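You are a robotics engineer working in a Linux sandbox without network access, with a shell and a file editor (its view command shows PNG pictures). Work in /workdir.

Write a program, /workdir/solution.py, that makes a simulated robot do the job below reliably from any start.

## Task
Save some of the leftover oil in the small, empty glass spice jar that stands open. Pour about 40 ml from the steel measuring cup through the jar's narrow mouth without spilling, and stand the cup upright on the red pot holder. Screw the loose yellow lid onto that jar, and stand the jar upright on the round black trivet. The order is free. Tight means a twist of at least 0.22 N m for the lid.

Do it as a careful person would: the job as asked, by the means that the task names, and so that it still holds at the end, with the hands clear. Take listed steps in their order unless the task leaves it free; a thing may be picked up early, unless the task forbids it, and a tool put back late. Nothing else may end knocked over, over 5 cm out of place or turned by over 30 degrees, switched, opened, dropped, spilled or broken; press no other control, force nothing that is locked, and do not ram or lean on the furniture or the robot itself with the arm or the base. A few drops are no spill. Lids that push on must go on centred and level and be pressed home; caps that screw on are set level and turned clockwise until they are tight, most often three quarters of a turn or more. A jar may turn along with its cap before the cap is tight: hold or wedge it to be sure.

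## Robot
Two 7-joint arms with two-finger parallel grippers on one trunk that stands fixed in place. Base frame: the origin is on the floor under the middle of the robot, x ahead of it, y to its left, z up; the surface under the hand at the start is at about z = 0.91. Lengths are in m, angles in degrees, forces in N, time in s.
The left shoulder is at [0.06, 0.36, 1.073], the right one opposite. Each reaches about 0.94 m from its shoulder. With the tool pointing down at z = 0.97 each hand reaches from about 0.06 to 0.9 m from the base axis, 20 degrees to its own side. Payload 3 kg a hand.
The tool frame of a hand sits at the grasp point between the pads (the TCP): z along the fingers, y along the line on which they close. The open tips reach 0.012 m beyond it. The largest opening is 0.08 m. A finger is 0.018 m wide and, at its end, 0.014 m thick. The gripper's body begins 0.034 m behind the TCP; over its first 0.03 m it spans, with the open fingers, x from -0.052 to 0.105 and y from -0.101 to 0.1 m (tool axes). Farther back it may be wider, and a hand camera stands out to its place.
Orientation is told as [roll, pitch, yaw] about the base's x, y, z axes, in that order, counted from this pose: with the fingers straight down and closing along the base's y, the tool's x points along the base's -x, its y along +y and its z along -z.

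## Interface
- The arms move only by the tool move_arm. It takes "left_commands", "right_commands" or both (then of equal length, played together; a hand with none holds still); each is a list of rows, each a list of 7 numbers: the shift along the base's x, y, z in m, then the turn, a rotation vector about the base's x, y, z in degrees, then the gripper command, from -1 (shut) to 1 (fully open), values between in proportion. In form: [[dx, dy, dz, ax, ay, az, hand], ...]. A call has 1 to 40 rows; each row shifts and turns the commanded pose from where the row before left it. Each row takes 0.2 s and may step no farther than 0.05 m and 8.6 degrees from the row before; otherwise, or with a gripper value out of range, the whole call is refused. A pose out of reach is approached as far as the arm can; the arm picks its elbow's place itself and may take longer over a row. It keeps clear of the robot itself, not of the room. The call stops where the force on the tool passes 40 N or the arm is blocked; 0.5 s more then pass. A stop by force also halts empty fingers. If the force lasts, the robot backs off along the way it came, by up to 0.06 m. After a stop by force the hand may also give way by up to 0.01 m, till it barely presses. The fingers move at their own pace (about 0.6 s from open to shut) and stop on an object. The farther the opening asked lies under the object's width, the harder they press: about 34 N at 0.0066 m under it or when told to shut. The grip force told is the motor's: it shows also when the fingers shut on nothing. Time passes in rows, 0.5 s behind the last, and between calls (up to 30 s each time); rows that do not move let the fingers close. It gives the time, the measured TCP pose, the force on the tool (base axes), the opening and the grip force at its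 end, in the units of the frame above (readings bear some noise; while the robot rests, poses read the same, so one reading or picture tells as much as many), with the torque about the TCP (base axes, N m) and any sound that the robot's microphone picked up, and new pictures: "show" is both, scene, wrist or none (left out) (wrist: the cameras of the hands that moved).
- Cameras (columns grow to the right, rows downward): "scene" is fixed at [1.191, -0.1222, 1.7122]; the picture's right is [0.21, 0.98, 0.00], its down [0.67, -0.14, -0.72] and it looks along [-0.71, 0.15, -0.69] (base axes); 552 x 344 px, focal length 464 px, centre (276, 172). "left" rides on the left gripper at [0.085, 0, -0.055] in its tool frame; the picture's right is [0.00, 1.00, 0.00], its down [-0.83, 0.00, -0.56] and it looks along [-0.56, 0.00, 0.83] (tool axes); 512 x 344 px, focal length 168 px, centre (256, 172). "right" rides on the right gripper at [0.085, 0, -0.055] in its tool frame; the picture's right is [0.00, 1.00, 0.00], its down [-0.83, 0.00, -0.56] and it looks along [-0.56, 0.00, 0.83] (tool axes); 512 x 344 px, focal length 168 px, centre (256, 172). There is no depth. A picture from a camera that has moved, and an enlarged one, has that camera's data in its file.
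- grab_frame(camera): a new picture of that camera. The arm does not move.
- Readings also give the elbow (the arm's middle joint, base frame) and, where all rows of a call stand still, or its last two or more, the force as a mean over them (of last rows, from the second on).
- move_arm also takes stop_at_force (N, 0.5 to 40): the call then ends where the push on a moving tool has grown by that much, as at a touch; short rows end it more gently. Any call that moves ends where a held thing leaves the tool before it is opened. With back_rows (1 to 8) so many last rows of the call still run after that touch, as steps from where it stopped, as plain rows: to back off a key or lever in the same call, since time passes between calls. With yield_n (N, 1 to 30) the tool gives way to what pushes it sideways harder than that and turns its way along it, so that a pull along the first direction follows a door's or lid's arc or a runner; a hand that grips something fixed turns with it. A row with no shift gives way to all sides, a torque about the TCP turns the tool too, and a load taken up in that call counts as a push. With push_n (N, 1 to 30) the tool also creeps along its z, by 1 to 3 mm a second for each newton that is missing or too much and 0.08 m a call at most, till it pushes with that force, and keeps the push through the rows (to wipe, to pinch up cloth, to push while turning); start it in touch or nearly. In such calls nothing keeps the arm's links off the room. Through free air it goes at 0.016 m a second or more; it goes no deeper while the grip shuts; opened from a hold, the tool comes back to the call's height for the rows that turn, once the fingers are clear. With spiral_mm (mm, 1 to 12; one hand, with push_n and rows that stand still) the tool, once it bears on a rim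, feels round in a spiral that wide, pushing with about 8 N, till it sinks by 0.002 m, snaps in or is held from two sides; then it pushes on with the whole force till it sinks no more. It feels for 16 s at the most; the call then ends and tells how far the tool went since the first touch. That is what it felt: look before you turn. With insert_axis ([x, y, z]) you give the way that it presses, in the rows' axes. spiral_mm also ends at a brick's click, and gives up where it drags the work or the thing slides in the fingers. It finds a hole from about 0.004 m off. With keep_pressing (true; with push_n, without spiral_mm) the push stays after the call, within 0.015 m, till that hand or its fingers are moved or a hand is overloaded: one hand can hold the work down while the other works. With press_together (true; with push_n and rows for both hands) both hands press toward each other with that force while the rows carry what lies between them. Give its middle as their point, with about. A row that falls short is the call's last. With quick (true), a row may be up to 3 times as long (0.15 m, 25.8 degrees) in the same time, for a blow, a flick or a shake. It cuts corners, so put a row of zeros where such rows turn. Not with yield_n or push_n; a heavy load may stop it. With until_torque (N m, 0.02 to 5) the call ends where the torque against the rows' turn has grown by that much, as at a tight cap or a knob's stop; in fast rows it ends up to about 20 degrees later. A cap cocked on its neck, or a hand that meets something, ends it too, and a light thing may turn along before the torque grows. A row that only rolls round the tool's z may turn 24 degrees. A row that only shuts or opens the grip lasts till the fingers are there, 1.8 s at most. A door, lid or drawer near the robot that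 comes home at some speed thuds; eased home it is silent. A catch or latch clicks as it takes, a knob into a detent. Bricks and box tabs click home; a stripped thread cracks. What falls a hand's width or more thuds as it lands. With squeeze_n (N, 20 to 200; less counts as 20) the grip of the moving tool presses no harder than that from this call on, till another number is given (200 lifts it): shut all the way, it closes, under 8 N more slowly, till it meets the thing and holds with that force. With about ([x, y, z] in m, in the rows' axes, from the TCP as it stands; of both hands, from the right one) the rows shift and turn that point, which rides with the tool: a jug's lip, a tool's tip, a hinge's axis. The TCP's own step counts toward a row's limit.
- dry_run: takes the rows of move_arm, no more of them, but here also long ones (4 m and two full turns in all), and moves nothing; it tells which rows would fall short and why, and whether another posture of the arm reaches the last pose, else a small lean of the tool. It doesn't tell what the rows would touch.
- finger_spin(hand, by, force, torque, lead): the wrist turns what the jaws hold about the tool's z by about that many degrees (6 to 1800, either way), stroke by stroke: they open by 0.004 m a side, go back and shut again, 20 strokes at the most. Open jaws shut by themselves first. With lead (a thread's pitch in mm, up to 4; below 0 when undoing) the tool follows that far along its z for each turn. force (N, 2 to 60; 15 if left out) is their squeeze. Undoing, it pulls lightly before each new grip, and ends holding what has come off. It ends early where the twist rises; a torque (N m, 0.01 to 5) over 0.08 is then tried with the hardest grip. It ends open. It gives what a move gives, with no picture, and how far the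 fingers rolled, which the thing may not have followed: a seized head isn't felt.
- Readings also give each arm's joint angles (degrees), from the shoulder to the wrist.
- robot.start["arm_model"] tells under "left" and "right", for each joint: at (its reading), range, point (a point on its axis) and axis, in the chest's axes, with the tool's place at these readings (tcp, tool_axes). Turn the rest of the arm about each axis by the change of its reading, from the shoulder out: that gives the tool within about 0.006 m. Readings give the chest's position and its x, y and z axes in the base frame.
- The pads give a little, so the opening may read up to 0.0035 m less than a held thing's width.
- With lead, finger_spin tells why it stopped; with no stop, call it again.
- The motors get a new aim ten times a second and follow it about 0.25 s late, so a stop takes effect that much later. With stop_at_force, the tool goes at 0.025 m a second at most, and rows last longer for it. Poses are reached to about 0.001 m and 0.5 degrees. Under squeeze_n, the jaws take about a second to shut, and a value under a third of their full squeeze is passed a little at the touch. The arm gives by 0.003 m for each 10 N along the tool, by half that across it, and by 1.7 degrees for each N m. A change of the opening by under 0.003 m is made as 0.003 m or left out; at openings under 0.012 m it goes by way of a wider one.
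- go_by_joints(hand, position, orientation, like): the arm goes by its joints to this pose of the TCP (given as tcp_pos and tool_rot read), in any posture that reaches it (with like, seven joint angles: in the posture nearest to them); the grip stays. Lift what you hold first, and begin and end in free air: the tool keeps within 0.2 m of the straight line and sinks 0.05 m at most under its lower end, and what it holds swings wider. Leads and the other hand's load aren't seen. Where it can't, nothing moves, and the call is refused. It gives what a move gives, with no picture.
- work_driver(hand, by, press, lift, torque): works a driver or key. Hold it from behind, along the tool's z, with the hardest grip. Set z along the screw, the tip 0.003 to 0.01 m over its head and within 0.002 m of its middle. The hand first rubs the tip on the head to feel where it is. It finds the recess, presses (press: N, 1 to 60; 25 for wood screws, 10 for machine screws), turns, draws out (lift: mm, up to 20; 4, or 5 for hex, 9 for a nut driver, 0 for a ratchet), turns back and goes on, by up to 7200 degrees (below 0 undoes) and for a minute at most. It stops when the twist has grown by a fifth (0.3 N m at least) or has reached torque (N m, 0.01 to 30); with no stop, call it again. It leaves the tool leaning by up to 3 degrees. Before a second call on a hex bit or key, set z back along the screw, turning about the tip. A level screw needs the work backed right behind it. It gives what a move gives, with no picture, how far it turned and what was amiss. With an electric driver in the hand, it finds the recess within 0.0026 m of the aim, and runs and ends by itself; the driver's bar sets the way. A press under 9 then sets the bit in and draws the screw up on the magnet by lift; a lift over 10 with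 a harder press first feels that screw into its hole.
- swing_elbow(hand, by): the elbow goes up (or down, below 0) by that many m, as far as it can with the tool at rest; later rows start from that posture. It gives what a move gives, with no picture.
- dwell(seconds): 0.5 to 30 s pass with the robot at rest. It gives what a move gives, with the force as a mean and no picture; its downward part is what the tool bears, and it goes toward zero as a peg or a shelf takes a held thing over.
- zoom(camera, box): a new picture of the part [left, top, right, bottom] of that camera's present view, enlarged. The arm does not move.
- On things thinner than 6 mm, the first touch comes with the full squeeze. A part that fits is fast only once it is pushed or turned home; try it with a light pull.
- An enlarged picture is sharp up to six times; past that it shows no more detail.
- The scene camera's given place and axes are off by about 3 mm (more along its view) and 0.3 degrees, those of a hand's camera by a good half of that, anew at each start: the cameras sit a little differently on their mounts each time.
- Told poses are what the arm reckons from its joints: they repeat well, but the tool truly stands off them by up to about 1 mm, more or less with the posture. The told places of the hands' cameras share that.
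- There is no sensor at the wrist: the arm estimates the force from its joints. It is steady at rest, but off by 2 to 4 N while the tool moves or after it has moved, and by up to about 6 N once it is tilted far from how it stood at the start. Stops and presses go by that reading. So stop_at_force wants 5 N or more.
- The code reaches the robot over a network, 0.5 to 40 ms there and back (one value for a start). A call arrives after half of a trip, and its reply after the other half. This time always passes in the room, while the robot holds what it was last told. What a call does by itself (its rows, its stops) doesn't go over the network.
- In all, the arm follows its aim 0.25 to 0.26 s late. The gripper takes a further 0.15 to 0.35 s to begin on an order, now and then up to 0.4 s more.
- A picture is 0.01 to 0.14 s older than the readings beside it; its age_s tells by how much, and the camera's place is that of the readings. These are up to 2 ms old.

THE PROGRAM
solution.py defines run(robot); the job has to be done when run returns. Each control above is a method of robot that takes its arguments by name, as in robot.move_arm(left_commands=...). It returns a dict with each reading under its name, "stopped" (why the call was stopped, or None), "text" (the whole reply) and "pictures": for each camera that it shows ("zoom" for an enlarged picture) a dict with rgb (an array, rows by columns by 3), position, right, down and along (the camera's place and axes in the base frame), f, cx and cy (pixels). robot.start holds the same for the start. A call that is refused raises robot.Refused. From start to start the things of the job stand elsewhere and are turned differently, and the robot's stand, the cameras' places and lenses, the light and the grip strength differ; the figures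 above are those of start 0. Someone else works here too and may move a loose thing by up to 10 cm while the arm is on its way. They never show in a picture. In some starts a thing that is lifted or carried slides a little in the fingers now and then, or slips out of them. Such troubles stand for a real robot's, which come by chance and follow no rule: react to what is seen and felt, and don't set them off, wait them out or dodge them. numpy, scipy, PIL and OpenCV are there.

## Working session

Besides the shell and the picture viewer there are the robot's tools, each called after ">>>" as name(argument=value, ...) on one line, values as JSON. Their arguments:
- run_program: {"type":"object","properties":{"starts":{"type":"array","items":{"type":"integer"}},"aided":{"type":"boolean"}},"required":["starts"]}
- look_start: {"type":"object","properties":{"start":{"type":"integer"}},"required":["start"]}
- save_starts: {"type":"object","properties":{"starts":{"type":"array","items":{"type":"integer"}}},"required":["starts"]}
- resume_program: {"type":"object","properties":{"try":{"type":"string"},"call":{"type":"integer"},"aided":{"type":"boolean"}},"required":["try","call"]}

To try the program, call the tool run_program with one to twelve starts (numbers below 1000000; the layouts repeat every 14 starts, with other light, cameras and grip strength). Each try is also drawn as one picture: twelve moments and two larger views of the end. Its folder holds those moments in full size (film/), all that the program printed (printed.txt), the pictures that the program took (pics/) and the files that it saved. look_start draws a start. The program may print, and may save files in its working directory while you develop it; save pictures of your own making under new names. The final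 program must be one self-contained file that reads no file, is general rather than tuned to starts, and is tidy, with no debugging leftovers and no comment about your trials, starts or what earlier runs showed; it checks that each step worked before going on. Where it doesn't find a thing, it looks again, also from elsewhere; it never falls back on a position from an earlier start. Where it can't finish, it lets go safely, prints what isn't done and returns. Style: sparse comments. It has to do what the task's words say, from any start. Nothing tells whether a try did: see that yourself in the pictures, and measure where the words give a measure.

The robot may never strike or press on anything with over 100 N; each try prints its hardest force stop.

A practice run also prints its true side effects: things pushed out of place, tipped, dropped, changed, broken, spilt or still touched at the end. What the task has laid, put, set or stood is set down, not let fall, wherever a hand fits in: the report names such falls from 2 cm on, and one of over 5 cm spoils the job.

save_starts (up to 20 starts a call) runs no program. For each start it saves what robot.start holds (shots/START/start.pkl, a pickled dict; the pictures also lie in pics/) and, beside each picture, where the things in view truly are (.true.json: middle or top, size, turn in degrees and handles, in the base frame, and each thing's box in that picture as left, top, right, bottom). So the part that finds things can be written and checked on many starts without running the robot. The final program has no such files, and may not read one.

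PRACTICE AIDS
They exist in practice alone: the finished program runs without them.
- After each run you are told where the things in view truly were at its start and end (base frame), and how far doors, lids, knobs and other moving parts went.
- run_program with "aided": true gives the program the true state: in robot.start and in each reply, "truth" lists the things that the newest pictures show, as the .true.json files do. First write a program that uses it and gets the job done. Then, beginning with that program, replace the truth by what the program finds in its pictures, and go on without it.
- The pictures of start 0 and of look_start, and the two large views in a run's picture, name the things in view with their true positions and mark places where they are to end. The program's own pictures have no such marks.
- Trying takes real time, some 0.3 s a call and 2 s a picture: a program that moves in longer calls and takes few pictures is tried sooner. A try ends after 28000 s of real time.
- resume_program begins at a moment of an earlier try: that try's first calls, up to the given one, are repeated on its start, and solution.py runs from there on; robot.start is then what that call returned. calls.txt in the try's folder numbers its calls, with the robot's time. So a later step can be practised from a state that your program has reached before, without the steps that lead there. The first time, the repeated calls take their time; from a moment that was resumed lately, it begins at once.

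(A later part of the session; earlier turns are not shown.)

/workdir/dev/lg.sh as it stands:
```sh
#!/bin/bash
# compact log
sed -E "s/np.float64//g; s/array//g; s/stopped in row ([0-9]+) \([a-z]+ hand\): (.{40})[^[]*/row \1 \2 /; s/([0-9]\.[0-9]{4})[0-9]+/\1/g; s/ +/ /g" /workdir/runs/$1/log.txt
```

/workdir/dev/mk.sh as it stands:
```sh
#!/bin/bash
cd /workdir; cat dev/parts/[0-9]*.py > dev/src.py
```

```bash
cd /workdir; bash dev/lg.sh 019_start0 | grep -E "roll|turn_until|open_to|TROUBLE|IN_JAR|fit_jar_oil" | cut -c1-200; echo ------; bash dev/lg.sh 019_start3 | grep -E "roll|turn_until|open_to|TROUBLE|IN_JAR|fit_jar_oil" | cut -c1-200 | tail -n +81; cat dev/dbg.sh; ls runs/019_start3 runs/019_start3/film
```

```text
 . right open_to [0.05] {} at [0.4574 0.0357 1.1505] yaw 0.0 w 0.0500 g 0.0 F [-0.7 0.6 -1.2] Tz 0.07 0.08 t=26
 . right open_to [0.0] {} at [ 0.4687 -0.0198 0.9589] yaw -79.5 w 0.0164 g 33.8 F [-0.5 1. 0.4] Tz 0.04 0.28 t=42
 . right open_to [0.08] {} at [ 0.4939 -0.2279 0.9702] yaw 74.9 w 0.0801 g 0.0 F [-0.6 -1.3 -0.3] Tz 0.09 -0.05 t=225
IN_JAR by cup 39.5000
 fit_jar_oil [] -> (0.8431, (38.6792))
 . left open_to [0.0] {} at [0.5204 0.1196 0.9247] yaw -192.5 w 0.0378 g 34.1 F [-1.5 -0.3 -2.7] Tz 0.19 0.05 t=277
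 . left roll [-240.0, 8.0] {'push_n': 10} at [0.6828 0.0439 1.0102] yaw -201.7 w 0.0378 g 33.9 F [ 0.4 -1.4 9. ] Tz 0.08 0.21 t=307
 . right open_to [0.0] {} at [0.5613 0.1502 1.0571] yaw 95.1 w 0.0416 g 33.9 F [-0.5 -2.7 1.1] Tz 0.12 0.23 t=336
>> turn_until_tight [-195.0]
 . left roll [-40.0, 1.0] {'until_torque': 0.48} at [0.5609 0.1505 1.1297] yaw -34.6 w 0.0378 g 33.6 F [-0.9 -0.6 -1.5] Tz 0.3 -0.27 t=347
 . left roll [-40.0, 1.0] {'until_torque': (0.1399)} at [0.561 0.1506 1.1298] yaw -36.6 w 0.0378 g 34.0 F [ 0.1 -1. -1.5] Tz 0.34 0.22 t=348
 . left roll [-40.0, 1.0] {'until_torque': (0.365)} at [0.5618 0.1509 1.1297] yaw -39.2 w 0.0378 g 33.9 F [ 0.5 -1.3 -3.9] Tz 0.28 0.28 t=350
 . left roll [-40.0, 1.0] {'until_torque': (0.425)} at [0.5621 0.1511 1.1292] yaw -40.9 w 0.0378 g 34.1 F [-0.4 -2.1 -2.6] Tz 0.41 0.02 t=351
 . left roll [-40.0, 1.0] {'until_torque': (0.2299)} at [0.5618 0.1512 1.129 ] yaw -42.1 w 0.0378 g 34.1 F [ 0.7 -2.1 -3.3] Tz 0.43 -0.03 t=352
 . left roll [-40.0, 1.0] {'until_torque': (0.195)} at [0.5622 0.1513 1.1295] yaw -43.1 w 0.0378 g 34.3 F [ 0.8 -2.3 -3.8] Tz 0.28 -0.1 t=353
 . left roll [-40.0, 1.0] {'until_torque': (0.235)} at [0.5621 0.1514 1.1293] yaw -44.1 w 0.0378 g 33.6 F [ 0.5 -0.7 -3. ] Tz 0.4 0.13 t=354
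 . left roll [-40.0, 1.0] {'until_torque': (0.29)} at [0.5627 0.1513 1.1292] yaw -44.9 w 0.0378 g 33.8 F [ 0.4 -0.7 -2.7] Tz 0.19 0.23 t=355
 . left roll [-40.0, 1.0] {'until_torque': (0.4449)} at [0.5632 0.1513 1.1291] yaw -46.3 w 0.0378 g 34.2 F [-0.2 -0.9 -1.4] Tz 0.28 0.07 t=356
 . left roll [-40.0, 1.0] {'until_torque': (0.3199)} at [0.5637 0.1514 1.1293] yaw -47.4 w 0.0378 g 33.7 F [-0.3 -1. -2.6] Tz 0.28 0.03 t=357
 . left roll [-40.0, 1.0] {'until_torque': (0.3)} at [0.5638 0.1517 1.1292] yaw -48.5 w 0.0378 g 34.2 F [-0.5 0.2 -3.2] Tz 0.33 0.1 t=358
 . left roll [-40.0, 1.0] {'until_torque': (0.3099)} at [0.5641 0.1518 1.1291] yaw -49.7 w 0.0378 g 34.2 F [ 0.4 -0.6 -3.1] Tz 0.28 0.11 t=360
 . left roll [-40.0, 1.0] {'until_torque': (0.3399)} at [0.5644 0.1517 1.1289] yaw -50.9 w 0.0378 g 34.1 F [ 0.4 0.3 -2.6] Tz 0.39 0.01 t=361
 . left roll [-40.0, 1.0] {'until_torque': (0.235)} at [0.5647 0.1518 1.1293] yaw -52.1 w 0.0378 g 34.4 F [-0.2 -1.2 -3.4] Tz 0.35 -0.16 t=362
 . left roll [-40.0, 1.0] {'until_torque': (0.1699)} at [0.5651 0.1521 1.1286] yaw -53.0 w 0.0378 g 33.6 F [-0.8 -1.9 -2.2] Tz 0.34 0.1 t=363
<< turn_until_tight 0.1750
 . right open_to [0.08] {} at [0.5659 0.1496 1.056 ] yaw 80.1 w 0.0801 g 0.0 F [ 1.4 -1.4 2.5] Tz 0.06 0.32 t=364
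 . left roll [57.6026, 8.0] {} at [0.5654 0.1522 1.1285] yaw 4.9 w 0.0378 g 33.7 F [ 1.6 -1.3 -2.5] Tz 0.14 0.33 t=366
 . right open_to [0.0] {} at [0.5657 0.1495 1.0563] yaw 80.0 w 0.0416 g 33.9 F [ 2.7 -1.5 3.2] Tz 0.14 0.28 t=368
>> turn_until_tight [-195.0]
 . left roll [-40.0, 1.0] {'until_torque': 0.48} at [0.565 0.1523 1.129 ] yaw 3.4 w 0.0378 g 34.0 F [ 2. -1. -2.9] Tz 0.38 -0.01 t=369
 . left roll [-40.0, 1.0] {'until_torque': (0.2149)} at [0.5654 0.1522 1.1285] yaw 2.2 w 0.0378 g 34.0 F [ 2. -2.4 -1.4] Tz 0.3 0.01 t=370
 . left roll [-40.0, 1.0] {'until_torque': (0.265)} at [0.5656 0.1522 1.1288] yaw 1.0 w 0.0378 g 34.3 F [ 1.8 -1.9 -4.4] Tz 0.32 -0.14 t=371
 . left roll [-40.0, 1.0] {'until_torque': (0.1799)} at [0.5656 0.1523 1.1283] yaw 0.2 w 0.0378 g 34.0 F [ 2.2 -2.7 -4.2] Tz 0.28 -0.12 t=372
 . left roll [-40.0, 1.0] {'until_torque': (0.2099)} at [0.5659 0.1523 1.1286] yaw -0.7 w 0.0378 g 33.6 F [ 2.5 -1.5 -4.2] Tz 0.34 0.04 t=373
 . left roll [-40.0, 1.0] {'until_torque': (0.2599)} at [0.5661 0.1523 1.1286] yaw -1.6 w 0.0378 g 33.9 F [ 1.4 -0.8 -2.4] Tz 0.26 -0.03 t=374
 . left roll [-40.0, 1.0] {'until_torque': (0.2649)} at [0.5666 0.1521 1.1284] yaw -2.7 w 0.0378 g 34.3 F [ 1.2 -0.9 -2.4] Tz 0.3 0.15 t=375
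 . left roll [-40.0, 1.0] {'until_torque': (0.3349)} at [0.5668 0.1523 1.1289] yaw -4.0 w 0.0378 g 34.0 F [ 0.2 -1.4 -2.9] Tz 0.34 -0.02 t=376
 . left roll [-40.0, 1.0] {'until_torque': (0.2299)} at [0.567 0.1525 1.1279] yaw -4.8 w 0.0378 g 34.3 F [ 1.3 -1.3 -4.1] Tz 0.45 0.06 t=378
 . left roll [-40.0, 1.0] {'until_torque': (0.2149)} at [0.5672 0.1525 1.1283] yaw -5.8 w 0.0378 g 33.3 F [ 1.4 -0.7 -3.5] Tz 0.26 0.01 t=379
 . left roll [-40.0, 1.0] {'until_torque': (0.285)} at [0.568 0.1523 1.1287] yaw -7.0 w 0.0378 g 34.3 F [ 0.1 -0.6 -3.3] Tz 0.33 -0.07 t=380
 . left roll [-40.0, 1.0] {'until_torque': (0.2099)} at [0.5681 0.1524 1.1283] yaw -7.9 w 0.0378 g 34.4 F [-0.7 -0.9 -1.9] Tz 0.42 -0.13 t=381
 . left roll [-40.0, 1.0] {'until_torque': (0.1349)} at [0.5681 0.1526 1.1279] yaw -8.8 w 0.0378 g 33.9 F [-0.6 0. -2.7] Tz 0.38 -0.1 t=382
 . left roll [-40.0, 1.0] {'until_torque': (0.1699)} at [0.5684 0.1526 1.1281] yaw -9.5 w 0.0378 g 34.1 F [ 0.8 0. -4. ] Tz 0.44 -0.16 t=383
 . left roll [-40.0, 1.0] {'until_torque': 0.12} at [0.5689 0.1525 1.1273] yaw -10.2 w 0.0378 g 33.9 F [ 1. -0.2 -2.9] Tz 0.33 -0.05 t=384
<< turn_until_tight 0.26
 . right open_to [0.08] {} at [0.5692 0.1489 1.0548] yaw 66.0 w 0.0801 g 0.1 F [ 1.8 -1.2 1.9] Tz 0.07 0.34 t=385
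 . left roll [14.7106, 8.0] {} at [0.5686 0.1524 1.1277] yaw 4.7 w 0.0378 g 34.1 F [ 1.2 -1.6 -4.6] Tz 0.11 0.34 t=386
 . right open_to [0.0] {} at [0.5693 0.1487 1.0549] yaw 66.0 w 0.0423 g 32.7 F [ 3. -1.7 1.6] Tz 0.07 0.31 t=388
>> turn_until_tight [-195.0]
 . left roll [-40.0, 1.0] {'until_torque': 0.48} at [0.5681 0.1528 1.1281] yaw -0.7 w 0.0378 g 34.5 F [ 0. 1.2 -3. ] Tz 0.11 0.34 t=391
 . left roll [-40.0, 1.0] {'until_torque': (0.475)} at [0.5685 0.1529 1.1281] yaw -2.1 w 0.0378 g 33.9 F [-1.5 -0.3 -3.6] Tz 0.37 0.13 t=392
 . left roll [-40.0, 1.0] {'until_torque': (0.24)} at [0.5688 0.1531 1.1277] yaw -3.5 w 0.0378 g 33.9 F [-0.9 -1.5 -3.2] Tz 0.29 0.1 t=393
 . left roll [-40.0, 1.0] {'until_torque': (0.265)} at [0.5691 0.1533 1.1278] yaw -4.5 w 0.0378 g 34.0 F [ 0.4 -2.1 -1.2] Tz 0.33 0.25 t=394
 . left roll [-40.0, 1.0] {'until_torque': (0.3199)} at [0.5693 0.1533 1.1279] yaw -5.7 w 0.0378 g 33.6 F [ 0.2 -2.6 -1.7] Tz 0.25 0.0 t=396
 . left roll [-40.0, 1.0] {'until_torque': (0.235)} at [0.5696 0.1535 1.1283] yaw -6.7 w 0.0378 g 33.5 F [ 0.5 -2. -3. ] Tz 0.36 -0.14 t=397
 . left roll [-40.0, 1.0] {'until_torque': 0.12} at [0.5698 0.1534 1.1277] yaw -7.4 w 0.0378 g 34.8 F [ 0.5 -2.5 -0.8] Tz 0.26 -0.01 t=398
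 . left roll [-40.0, 1.0] {'until_torque': (0.2249)} at [0.57 0.1536 1.1278] yaw -8.1 w 0.0378 g 34.2 F [-0.2 -3.3 -0.7] Tz 0.23 0.05 t=399
 . left roll [-40.0, 1.0] {'until_torque': (0.27)} at [0.5706 0.1533 1.1276] yaw -9.4 w 0.0378 g 33.9 F [-0.2 -2.6 -2.1] Tz 0.26 0.14 t=400
 . left roll [-40.0, 1.0] {'until_torque': (0.3)} at [0.5707 0.1535 1.1283] yaw -10.4 w 0.0378 g 33.9 F [-0.2 -1.8 -3.2] Tz 0.36 0.08 t=401
 . left roll [-40.0, 1.0] {'until_torque': (0.2199)} at [0.571 0.1534 1.1277] yaw -11.3 w 0.0378 g 34.4 F [ 0. -1.2 -2.9] Tz 0.38 0.26 t=402
 . left roll [-40.0, 1.0] {'until_torque': (0.3)} at [0.5712 0.1536 1.1284] yaw -12.5 w 0.0378 g 34.2 F [ 1.8 -1.3 -2.7] Tz 0.27 0.27 t=403
 . left roll [-40.0, 1.0] {'until_torque': (0.36)} at [0.5711 0.1536 1.1279] yaw -18.8 w 0.0378 g 33.9 F [ 1. -1.5 -1.9] Tz 0.35 0.2 t=406
 . left roll [-40.0, 1.0] {'until_torque': (0.2850)} at [0.5719 0.1532 1.1276] yaw -19.4 w 0.0378 g 34.1 F [ 2. -2.9 -1.1] Tz 0.41 0.09 t=407
 . left roll [-40.0, 1.0] {'until_torque': (0.2)} at [0.5721 0.1532 1.1277] yaw -20.0 w 0.0378 g 34.1 F [ 0.9 -2.6 -3.1] Tz 0.49 -0.15 t=408
<< turn_until_tight 0.44
 . right open_to [0.08] {} at [0.572 0.147 1.0547] yaw 55.4 w 0.0801 g 0.0 F [ 0.1 -1.6 3.4] Tz 0.1 0.27 t=410
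 . left open_to [0.08] {} at [0.7123 0.2827 1.0281] yaw -19.9 w 0.0801 g 0.1 F [ 1. 0.7 -2. ] Tz 0.12 -0.01 t=434
 . right open_to [0.08] {} at [ 0.3301 -0.5196 1.3001] yaw 95.0 w 0.0801 g 0.1 F [0.9 0.3 1.4] Tz 0.01 0.0 t=444
 . left open_to [0.08] {} at [0.6304 0.2627 1.1841] yaw -166.6 w 0.0801 g 0.0 F [-1.5 -0.3 -2.5] Tz 0.04 0.0 t=445
------
 . left roll [-40.0, 1.0] {'until_torque': 0.12} at [0.5713 0.1477 1.1265] yaw -92.3 w 0.0387 g 20.0 F [-0.4 -0.4 -1.9] Tz 0.61 -0.25 t=503
 . left roll [-40.0, 1.0] {'until_torque': 0.12} at [0.5716 0.1481 1.1267] yaw -93.9 w 0.0387 g 19.8 F [ 2.5 0.9 -0.5] Tz 0.48 0.06 t=504
 . left roll [-40.0, 1.0] {'until_torque': (0.285)} at [0.5721 0.1474 1.1264] yaw -108.1 w 0.0382 g 19.5 F [ 2.8 -0.3 0. ] Tz 0.47 0.18 t=509
 . left roll [-40.0, 1.0] {'until_torque': (0.35)} at [0.5726 0.1478 1.1266] yaw -111.0 w 0.0382 g 19.3 F [ 1.6 -0.7 -2.4] Tz 0.7 -0.05 t=511
 . left roll [-40.0, 1.0] {'until_torque': (0.12)} at [0.5728 0.1482 1.1267] yaw -112.8 w 0.0384 g 18.8 F [ 1.9 -0.3 -2.9] Tz 0.86 -0.12 t=512
 . left roll [-40.0, 1.0] {'until_torque': 0.12} at [0.5735 0.1479 1.126 ] yaw -113.7 w 0.0384 g 19.6 F [ 2.1 -0.2 -0.7] Tz 0.54 -0.12 t=513
<< turn_until_tight 0.315
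 . right open_to [0.08] {} at [0.5736 0.1412 1.0527] yaw 54.2 w 0.0796 g 0.1 F [ 0.4 -3.4 -2.8] Tz 0.13 0.37 t=514
 . left roll [118.9955, 8.0] {} at [0.5734 0.1481 1.1256] yaw 5.5 w 0.0382 g 19.1 F [ 0.1 0.4 -1.7] Tz 0.21 0.17 t=518
TROUBLE the lid does not get tight
 . right open_to [0.08] {} at [0.5737 0.1413 1.0526] yaw 54.2 w 0.0796 g 0.1 F [ 0.4 -2.1 -2.3] Tz 0.22 0.17 t=519
 . right open_to [0.08] {} at [ 0.5861 -0.1486 1.1986] yaw 94.6 w 0.0796 g 0.1 F [-0.2 0.3 1. ] Tz 0.19 0.03 t=534
 . left open_to [0.08] {} at [0.5793 0.0486 1.0111] yaw 5.4 w 0.0800 g 0.0 F [ 0.9 -0.5 0.3] Tz 0.3 -0.11 t=539
 . left open_to [0.0] {} at [0.5937 0.0524 1.0099] yaw -189.9 w 0.0385 g 19.8 F [ 1.9 -0.5 0.4] Tz 0.18 -0.17 t=566
 . right open_to [0.0] {} at [0.5608 0.1506 1.0574] yaw 95.0 w 0.0424 g 20.2 F [ 1. -4.4 -2.3] Tz 0.15 0.34 t=596
>> turn_until_tight [-195.0]
 . left roll [-40.0, 1.0] {'until_torque': 0.48} at [0.5607 0.1492 1.1294] yaw -6.2 w 0.0384 g 20.2 F [ 1.2 -0.7 -0.7] Tz 0.55 0.02 t=601
 . left roll [-40.0, 1.0] {'until_torque': 0.12} at [0.5609 0.1492 1.1293] yaw -8.0 w 0.0382 g 19.6 F [ 1.8 0.5 -0.4] Tz 0.26 0.11 t=602
 . left roll [-40.0, 1.0] {'until_torque': (0.3099)} at [0.5612 0.1492 1.1291] yaw -9.5 w 0.0382 g 20.5 F [ 1.2 0.8 -0.6] Tz 0.12 0.15 t=603
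 . left roll [-40.0, 1.0] {'until_torque': (0.3999)} at [0.5616 0.1492 1.1292] yaw -12.9 w 0.0379 g 20.1 F [ 0.8 -0.1 -2. ] Tz 0.26 0.12 t=605
 . left roll [-40.0, 1.0] {'until_torque': (0.3149)} at [0.5617 0.1493 1.1293] yaw -13.9 w 0.0379 g 20.1 F [ 0. -0.5 -0.1] Tz 0.15 0.15 t=606
 . left roll [-40.0, 1.0] {'until_torque': (0.3849)} at [0.5619 0.1497 1.1289] yaw -15.7 w 0.0379 g 20.1 F [ 0.7 -0.1 -0.6] Tz -0.02 0.61 t=607
 . left roll [-40.0, 1.0] {'until_torque': (0.7)} at [0.5618 0.1486 1.1295] yaw -42.8 w 0.0382 g 19.9 F [ 0.1 0. -1. ] Tz 0.5 -0.01 t=616
 . left roll [-40.0, 1.0] {'until_torque': (0.1299)} at [0.562 0.1487 1.1295] yaw -43.5 w 0.0382 g 19.8 F [ 0.3 0.3 -1.1] Tz 0.23 -0.01 t=617
 . left roll [-40.0, 1.0] {'until_torque': (0.2649)} at [0.5623 0.1487 1.1298] yaw -44.3 w 0.0382 g 20.2 F [ 1.4 0.2 -2.2] Tz 0.34 -0.1 t=618
 . left roll [-40.0, 1.0] {'until_torque': (0.1649)} at [0.5627 0.1486 1.1296] yaw -45.0 w 0.0382 g 20.0 F [ 1.3 0.8 -1. ] Tz 0.46 -0.04 t=619
 . left roll [-40.0, 1.0] {'until_torque': (0.1349)} at [0.5629 0.1485 1.1299] yaw -45.7 w 0.0382 g 20.0 F [ 0.5 -0.3 -1.4] Tz 0.45 0.06 t=620
 . left roll [-40.0, 1.0] {'until_torque': (0.1899)} at [0.563 0.1485 1.1301] yaw -46.4 w 0.0382 g 20.4 F [ 0.6 0.3 -1.7] Tz 0.25 0.2 t=621
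 . left roll [-40.0, 1.0] {'until_torque': (0.36)} at [0.5633 0.1485 1.1297] yaw -47.5 w 0.0382 g 19.5 F [ 0.7 0.7 -0.4] Tz 0.36 0.0 t=622
 . left roll [-40.0, 1.0] {'until_torque': (0.2049)} at [0.5634 0.1486 1.1295] yaw -48.3 w 0.0382 g 19.5 F [ 0.5 0.5 -0.5] Tz 0.32 -0.02 t=623
 . left roll [-40.0, 1.0] {'until_torque': (0.2149)} at [0.5636 0.1486 1.1299] yaw -49.1 w 0.0382 g 19.8 F [ 1.3 0.7 -0.5] Tz 0.29 0.0 t=624
<< turn_until_tight 0.24
 . right open_to [0.08] {} at [0.5646 0.1526 1.0572] yaw 83.0 w 0.0796 g 0.1 F [ 0.8 -2.4 -1.3] Tz 0.24 0.22 t=625
 . left roll [54.101, 8.0] {} at [0.5636 0.149 1.13 ] yaw 5.0 w 0.0382 g 20.0 F [ 0.7 -0.2 -1.8] Tz 0.31 0.22 t=627
 . right open_to [0.0] {} at [0.5646 0.1529 1.0572] yaw 83.0 w 0.0421 g 19.5 F [ 0.8 -2.1 -1.3] Tz 0.3 0.23 t=629
>> turn_until_tight [-195.0]
 . left roll [-40.0, 1.0] {'until_torque': 0.48} at [0.5628 0.1457 1.1297] yaw -30.8 w 0.0382 g 19.9 F [ 0.3 -1.1 -1.3] Tz 0.4 -0.18 t=642
 . left roll [-40.0, 1.0] {'until_torque': (0.2249)} at [0.5631 0.1454 1.1302] yaw -33.1 w 0.0382 g 20.0 F [ 2. -0.8 -0.2] Tz 0.03 0.08 t=643
 . left roll [-40.0, 1.0] {'until_torque': (0.5399)} at [0.5633 0.145 1.1298] yaw -35.6 w 0.0382 g 20.0 F [ 1.7 0.6 -0.1] Tz 0.16 0.09 t=645
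 . left roll [-40.0, 1.0] {'until_torque': (0.48)} at [0.5634 0.145 1.1297] yaw -37.3 w 0.0382 g 20.1 F [ 1. 0.8 -2.4] Tz 0.27 0.15 t=646
 . left roll [-40.0, 1.0] {'until_torque': (0.4549)} at [0.5637 0.145 1.1298] yaw -39.6 w 0.0382 g 19.6 F [ 0. -0.9 -1.4] Tz 0.43 -0.08 t=647
 . left roll [-40.0, 1.0] {'until_torque': (0.2599)} at [0.5637 0.145 1.1298] yaw -40.9 w 0.0382 g 19.9 F [ 0.2 0.1 -0.4] Tz 0.33 -0.1 t=648
 . left roll [-40.0, 1.0] {'until_torque': (0.2999)} at [0.5638 0.145 1.1295] yaw -41.7 w 0.0382 g 20.0 F [ 0.3 1. -0.3] Tz 0.46 -0.09 t=649
 . left roll [-40.0, 1.0] {'until_torque': (0.2399)} at [0.564 0.1451 1.1299] yaw -42.7 w 0.0382 g 20.0 F [ 0.6 -0.2 -2.5] Tz 0.41 -0.02 t=650
 . left roll [-40.0, 1.0] {'until_torque': (0.3)} at [0.5641 0.1451 1.1296] yaw -44.0 w 0.0382 g 19.9 F [-0.4 0.1 -1.4] Tz 0.41 -0.15 t=652
 . left roll [-40.0, 1.0] {'until_torque': (0.235)} at [0.5646 0.145 1.1303] yaw -45.0 w 0.0382 g 20.1 F [ 0.6 1.1 -2.1] Tz 0.45 -0.18 t=653
 . left roll [-40.0, 1.0] {'until_torque': (0.1999)} at [0.5645 0.1451 1.1298] yaw -45.9 w 0.0382 g 20.0 F [-0.3 -0.7 -1.4] Tz 0.46 -0.13 t=654
 . left roll [-40.0, 1.0] {'until_torque': (0.2199)} at [0.5649 0.145 1.1303] yaw -47.3 w 0.0384 g 19.9 F [ 0.6 -0.1 -2.6] Tz 0.29 0.07 t=655
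 . left roll [-40.0, 1.0] {'until_torque': (0.4049)} at [0.5651 0.1451 1.13 ] yaw -48.6 w 0.0384 g 19.6 F [ 0.1 -0.1 -2.5] Tz 0.15 0.1 t=656
 . left roll [-40.0, 1.0] {'until_torque': (0.49)} at [0.5654 0.1453 1.1301] yaw -51.5 w 0.0385 g 19.9 F [ 1.2 0.2 -2.5] Tz 0.3 0.15 t=658
 . left roll [-40.0, 1.0] {'until_torque': (0.4399)} at [0.5647 0.1456 1.13 ] yaw -56.4 w 0.0387 g 20.3 F [ 0.1 1.2 -2.1] Tz 0.39 0.24 t=660
<< turn_until_tight 0.0400
 . right open_to [0.08] {} at [0.5693 0.1546 1.0567] yaw 67.9 w 0.0800 g 0.0 F [ 0.7 -2.6 -3. ] Tz 0.19 0.35 t=661
 . left roll [60.9147, 8.0] {} at [0.5651 0.1454 1.1303] yaw 4.6 w 0.0387 g 20.4 F [ 0.7 -1. -0.2] Tz 0.24 0.35 t=663
 . right open_to [0.0] {} at [0.5701 0.1543 1.0562] yaw 68.3 w 0.0413 g 19.2 F [ 0.1 -2.4 -1.8] Tz 0.29 0.22 t=665
>> turn_until_tight [-195.0]
 . left roll [-40.0, 1.0] {'until_torque': 0.48} at [0.565 0.1458 1.1299] yaw 2.5 w 0.0385 g 20.1 F [ 1.3 -0.2 -0.4] Tz 0.4 -0.03 t=666
 . left roll [-40.0, 1.0] {'until_torque': (0.2999)} at [0.565 0.146 1.1296] yaw 1.7 w 0.0385 g 20.3 F [ 0.6 -0.4 -0.5] Tz 0.58 -0.03 t=667
 . left roll [-40.0, 1.0] {'until_torque': (0.2099)} at [0.5648 0.1463 1.1291] yaw 0.9 w 0.0385 g 20.4 F [ 0.1 -0.1 -1.1] Tz 0.52 0.03 t=668
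 . left roll [-40.0, 1.0] {'until_torque': (0.2699)} at [0.5651 0.1463 1.1294] yaw -0.8 w 0.0385 g 20.5 F [ 0. -0.8 -1.5] Tz 0.26 0.19 t=669
 . left roll [-40.0, 1.0] {'until_torque': (0.48)} at [0.5649 0.1463 1.1288] yaw -8.3 w 0.0384 g 19.8 F [ 0.8 0.1 -1.5] Tz 0.18 0.08 t=673
 . left roll [-40.0, 1.0] {'until_torque': (0.4649)} at [0.5653 0.1464 1.1286] yaw -9.7 w 0.0384 g 20.7 F [ 0.3 -0.3 -1.2] Tz 0.44 0.23 t=674
 . left roll [-40.0, 1.0] {'until_torque': (0.41)} at [0.5654 0.1464 1.1288] yaw -12.8 w 0.0382 g 20.1 F [-0.4 -0.6 -1. ] Tz 0.27 0.24 t=676
 . left roll [-40.0, 1.0] {'until_torque': (0.4999)} at [0.5654 0.1468 1.1291] yaw -16.0 w 0.0381 g 19.9 F [ 0.8 -0.6 -2.4] Tz 0.44 -0.04 t=678
 . left roll [-40.0, 1.0] {'until_torque': (0.2749)} at [0.5654 0.1469 1.1288] yaw -17.2 w 0.0381 g 19.8 F [0.1 0. 0. ] Tz 0.57 0.04 t=679
 . left roll [-40.0, 1.0] {'until_torque': (0.25)} at [0.5655 0.1469 1.1287] yaw -18.5 w 0.0379 g 20.3 F [-0.2 0.7 -0.3] Tz 0.45 0.13 t=680
 . left roll [-40.0, 1.0] {'until_torque': (0.355)} at [0.5656 0.1471 1.1285] yaw -20.3 w 0.0379 g 19.9 F [ 0.5 0. -0.5] Tz 0.34 0.09 t=681
 . left roll [-40.0, 1.0] {'until_torque': (0.3899)} at [0.5657 0.1472 1.1284] yaw -21.9 w 0.0379 g 19.9 F [ 0.9 0.5 -1.2] Tz 0.38 0.01 t=682
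 . left roll [-40.0, 1.0] {'until_torque': (0.3299)} at [0.566 0.147 1.1286] yaw -23.3 w 0.0379 g 19.7 F [ 0.4 -0.6 -1.1] Tz 0.25 0.1 t=684
 . left roll [-40.0, 1.0] {'until_torque': (0.4399)} at [0.5663 0.1472 1.1282] yaw -24.6 w 0.0379 g 19.8 F [ 0.3 -0.4 -0.9] Tz 0.27 -0.03 t=685
 . left roll [-40.0, 1.0] {'until_torque': (0.3649)} at [0.5665 0.1473 1.1283] yaw -25.5 w 0.0381 g 19.9 F [ 0.5 -0.2 -2.3] Tz 0.36 -0.01 t=686
<< turn_until_tight 0.1500
 . right open_to [0.08] {} at [0.5753 0.1515 1.0543] yaw 53.5 w 0.0798 g 0.1 F [ 0.9 -2.8 -1.9] Tz 0.19 0.19 t=687
 . left roll [30.41, 8.0] {} at [0.5666 0.1474 1.1283] yaw 5.0 w 0.0381 g 20.0 F [-0.3 0.7 -1.5] Tz 0.15 0.19 t=688
 . right open_to [0.0] {} at [0.5752 0.1515 1.0543] yaw 53.5 w 0.0415 g 20.2 F [ 1. -2.9 -2. ] Tz 0.11 0.17 t=690
>> turn_until_tight [-195.0]
 . left roll [-40.0, 1.0] {'until_torque': 0.48} at [0.5663 0.1466 1.1281] yaw -9.3 w 0.0379 g 20.3 F [ 1.5 -1.1 -0.7] Tz 0.39 -0.19 t=697
 . left roll [-40.0, 1.0] {'until_torque': (0.1599)} at [0.5667 0.1466 1.128 ] yaw -10.1 w 0.0379 g 19.9 F [ 1.5 0.1 -0.4] Tz 0.24 -0.01 t=698
 . left roll [-40.0, 1.0] {'until_torque': (0.3249)} at [0.5674 0.1467 1.1285] yaw -10.7 w 0.0379 g 20.4 F [ 0.5 -0.6 -1.7] Tz 0.38 -0.04 t=699
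 . left roll [-40.0, 1.0] {'until_torque': (0.24)} at [0.5679 0.1467 1.1282] yaw -11.7 w 0.0379 g 20.5 F [ 2.5 -1.4 -0.8] Tz 0.45 0.08 t=700
 . left roll [-40.0, 1.0] {'until_torque': (0.265)} at [0.5684 0.1464 1.1279] yaw -12.5 w 0.0379 g 20.0 F [ 2.5 -0.8 0.1] Tz 0.6 -0.07 t=701
 . left roll [-40.0, 1.0] {'until_torque': 0.12} at [0.5687 0.1464 1.1285] yaw -13.5 w 0.0379 g 20.2 F [ 1. -0.9 -0.4] Tz 0.5 -0.07 t=702
 . left roll [-40.0, 1.0] {'until_torque': (0.1649)} at [0.5695 0.1459 1.1287] yaw -13.9 w 0.0379 g 20.6 F [ 1.4 -1. -1. ] Tz 0.36 -0.06 t=703
 . left roll [-40.0, 1.0] {'until_torque': (0.24)} at [0.5704 0.1456 1.1281] yaw -14.7 w 0.0381 g 20.1 F [ 2.8 -0.9 -1.4] Tz 0.29 -0.01 t=704
 . left roll [-40.0, 1.0] {'until_torque': (0.3)} at [0.5705 0.1457 1.1283] yaw -16.2 w 0.0381 g 19.7 F [-0.2 0.3 -2.3] Tz 0.71 -0.32 t=705
<< turn_until_tight 0.545
 . right open_to [0.08] {} at [0.5794 0.1488 1.0547] yaw 54.3 w 0.0800 g 0.1 F [ 0.1 -1.6 -1.5] Tz 0.21 0.09 t=707
 . left open_to [0.08] {} at [0.6251 0.2325 1.0288] yaw -16.2 w 0.0796 g 0.1 F [ 0.8 0.8 -0.1] Tz 0.17 0.08 t=730
 . right open_to [0.08] {} at [ 0.3292 -0.5185 1.2989] yaw 94.7 w 0.0800 g 0.2 F [-0.2 -0.6 0.7] Tz 0.02 0.16 t=738
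 . left open_to [0.08] {} at [0.7067 0.2094 1.1831] yaw -16.2 w 0.0796 g 0.0 F [ 0.7 -0.2 -1.1] Tz 0.01 0.16 t=738
#!/bin/bash
cd /workdir; bash dev/mk.sh; cat dev/src.py dev/debug.py $1 > solution.py; python -c "import ast;ast.parse(open('solution.py').read())"
runs/019_start3:
001_l_inspect.pkl
002_r_inspect.pkl
003_l_inspect.pkl
004_l_take_jar.pkl
005_l_take_jar.pkl
006_l_inspect.pkl
007_r_take_cup.pkl
008_r_take_cup.pkl
009_r_take_cup.pkl
010_r_see_held_cup.pkl
011_r_see_held_cup.pkl
012_r_see_held_cup.pkl
013_r_see_held_cup.pkl
014_r_see_held_cup.pkl
015_r_see_held_cup.pkl
016_r_see_held_cup.pkl
017_r_see_held_cup.pkl
018_r_see_held_cup.pkl
019_r_see_held_cup.pkl
020_r_see_held_cup.pkl
021_r_see_held_cup.pkl
022_r_see_held_cup.pkl
023_r_see_held_cup.pkl
024_r_see_held_cup.pkl
025_r_see_held_cup.pkl
026_r_see_held_cup.pkl
027_r_see_held_cup.pkl
028_r_see_held_cup.pkl
029_l_inspect.pkl
030_l_gauge_jar.pkl
031_r_inspect.pkl
032_r_inspect.pkl
033_l_inspect.pkl
034_l_inspect.pkl
035_l_take_lid.pkl
036_l_take_lid.pkl
037_l_see_held_lid.pkl
038_l_set_lid_on.pkl
039_l_see_held_lid.pkl
040_l_inspect.pkl
041_l_take_lid.pkl
042_l_take_lid.pkl
043_l_see_held_lid.pkl
044_l_inspect.pkl
045_l_stand_jar.pkl
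046_l_see_held_lid.pkl
047_l_inspect.pkl
048_l_inspect.pkl
calls.txt
film
film.png
log.txt
pics
printed.txt
solution.py

runs/019_start3/film:
00_0s.png
01_26s.png
02_69s.png
03_91s.png
04_120s.png
05_182s.png
06_234s.png
07_310s.png
08_391s.png
09_487s.png
10_676s.png
11_742s.png
```

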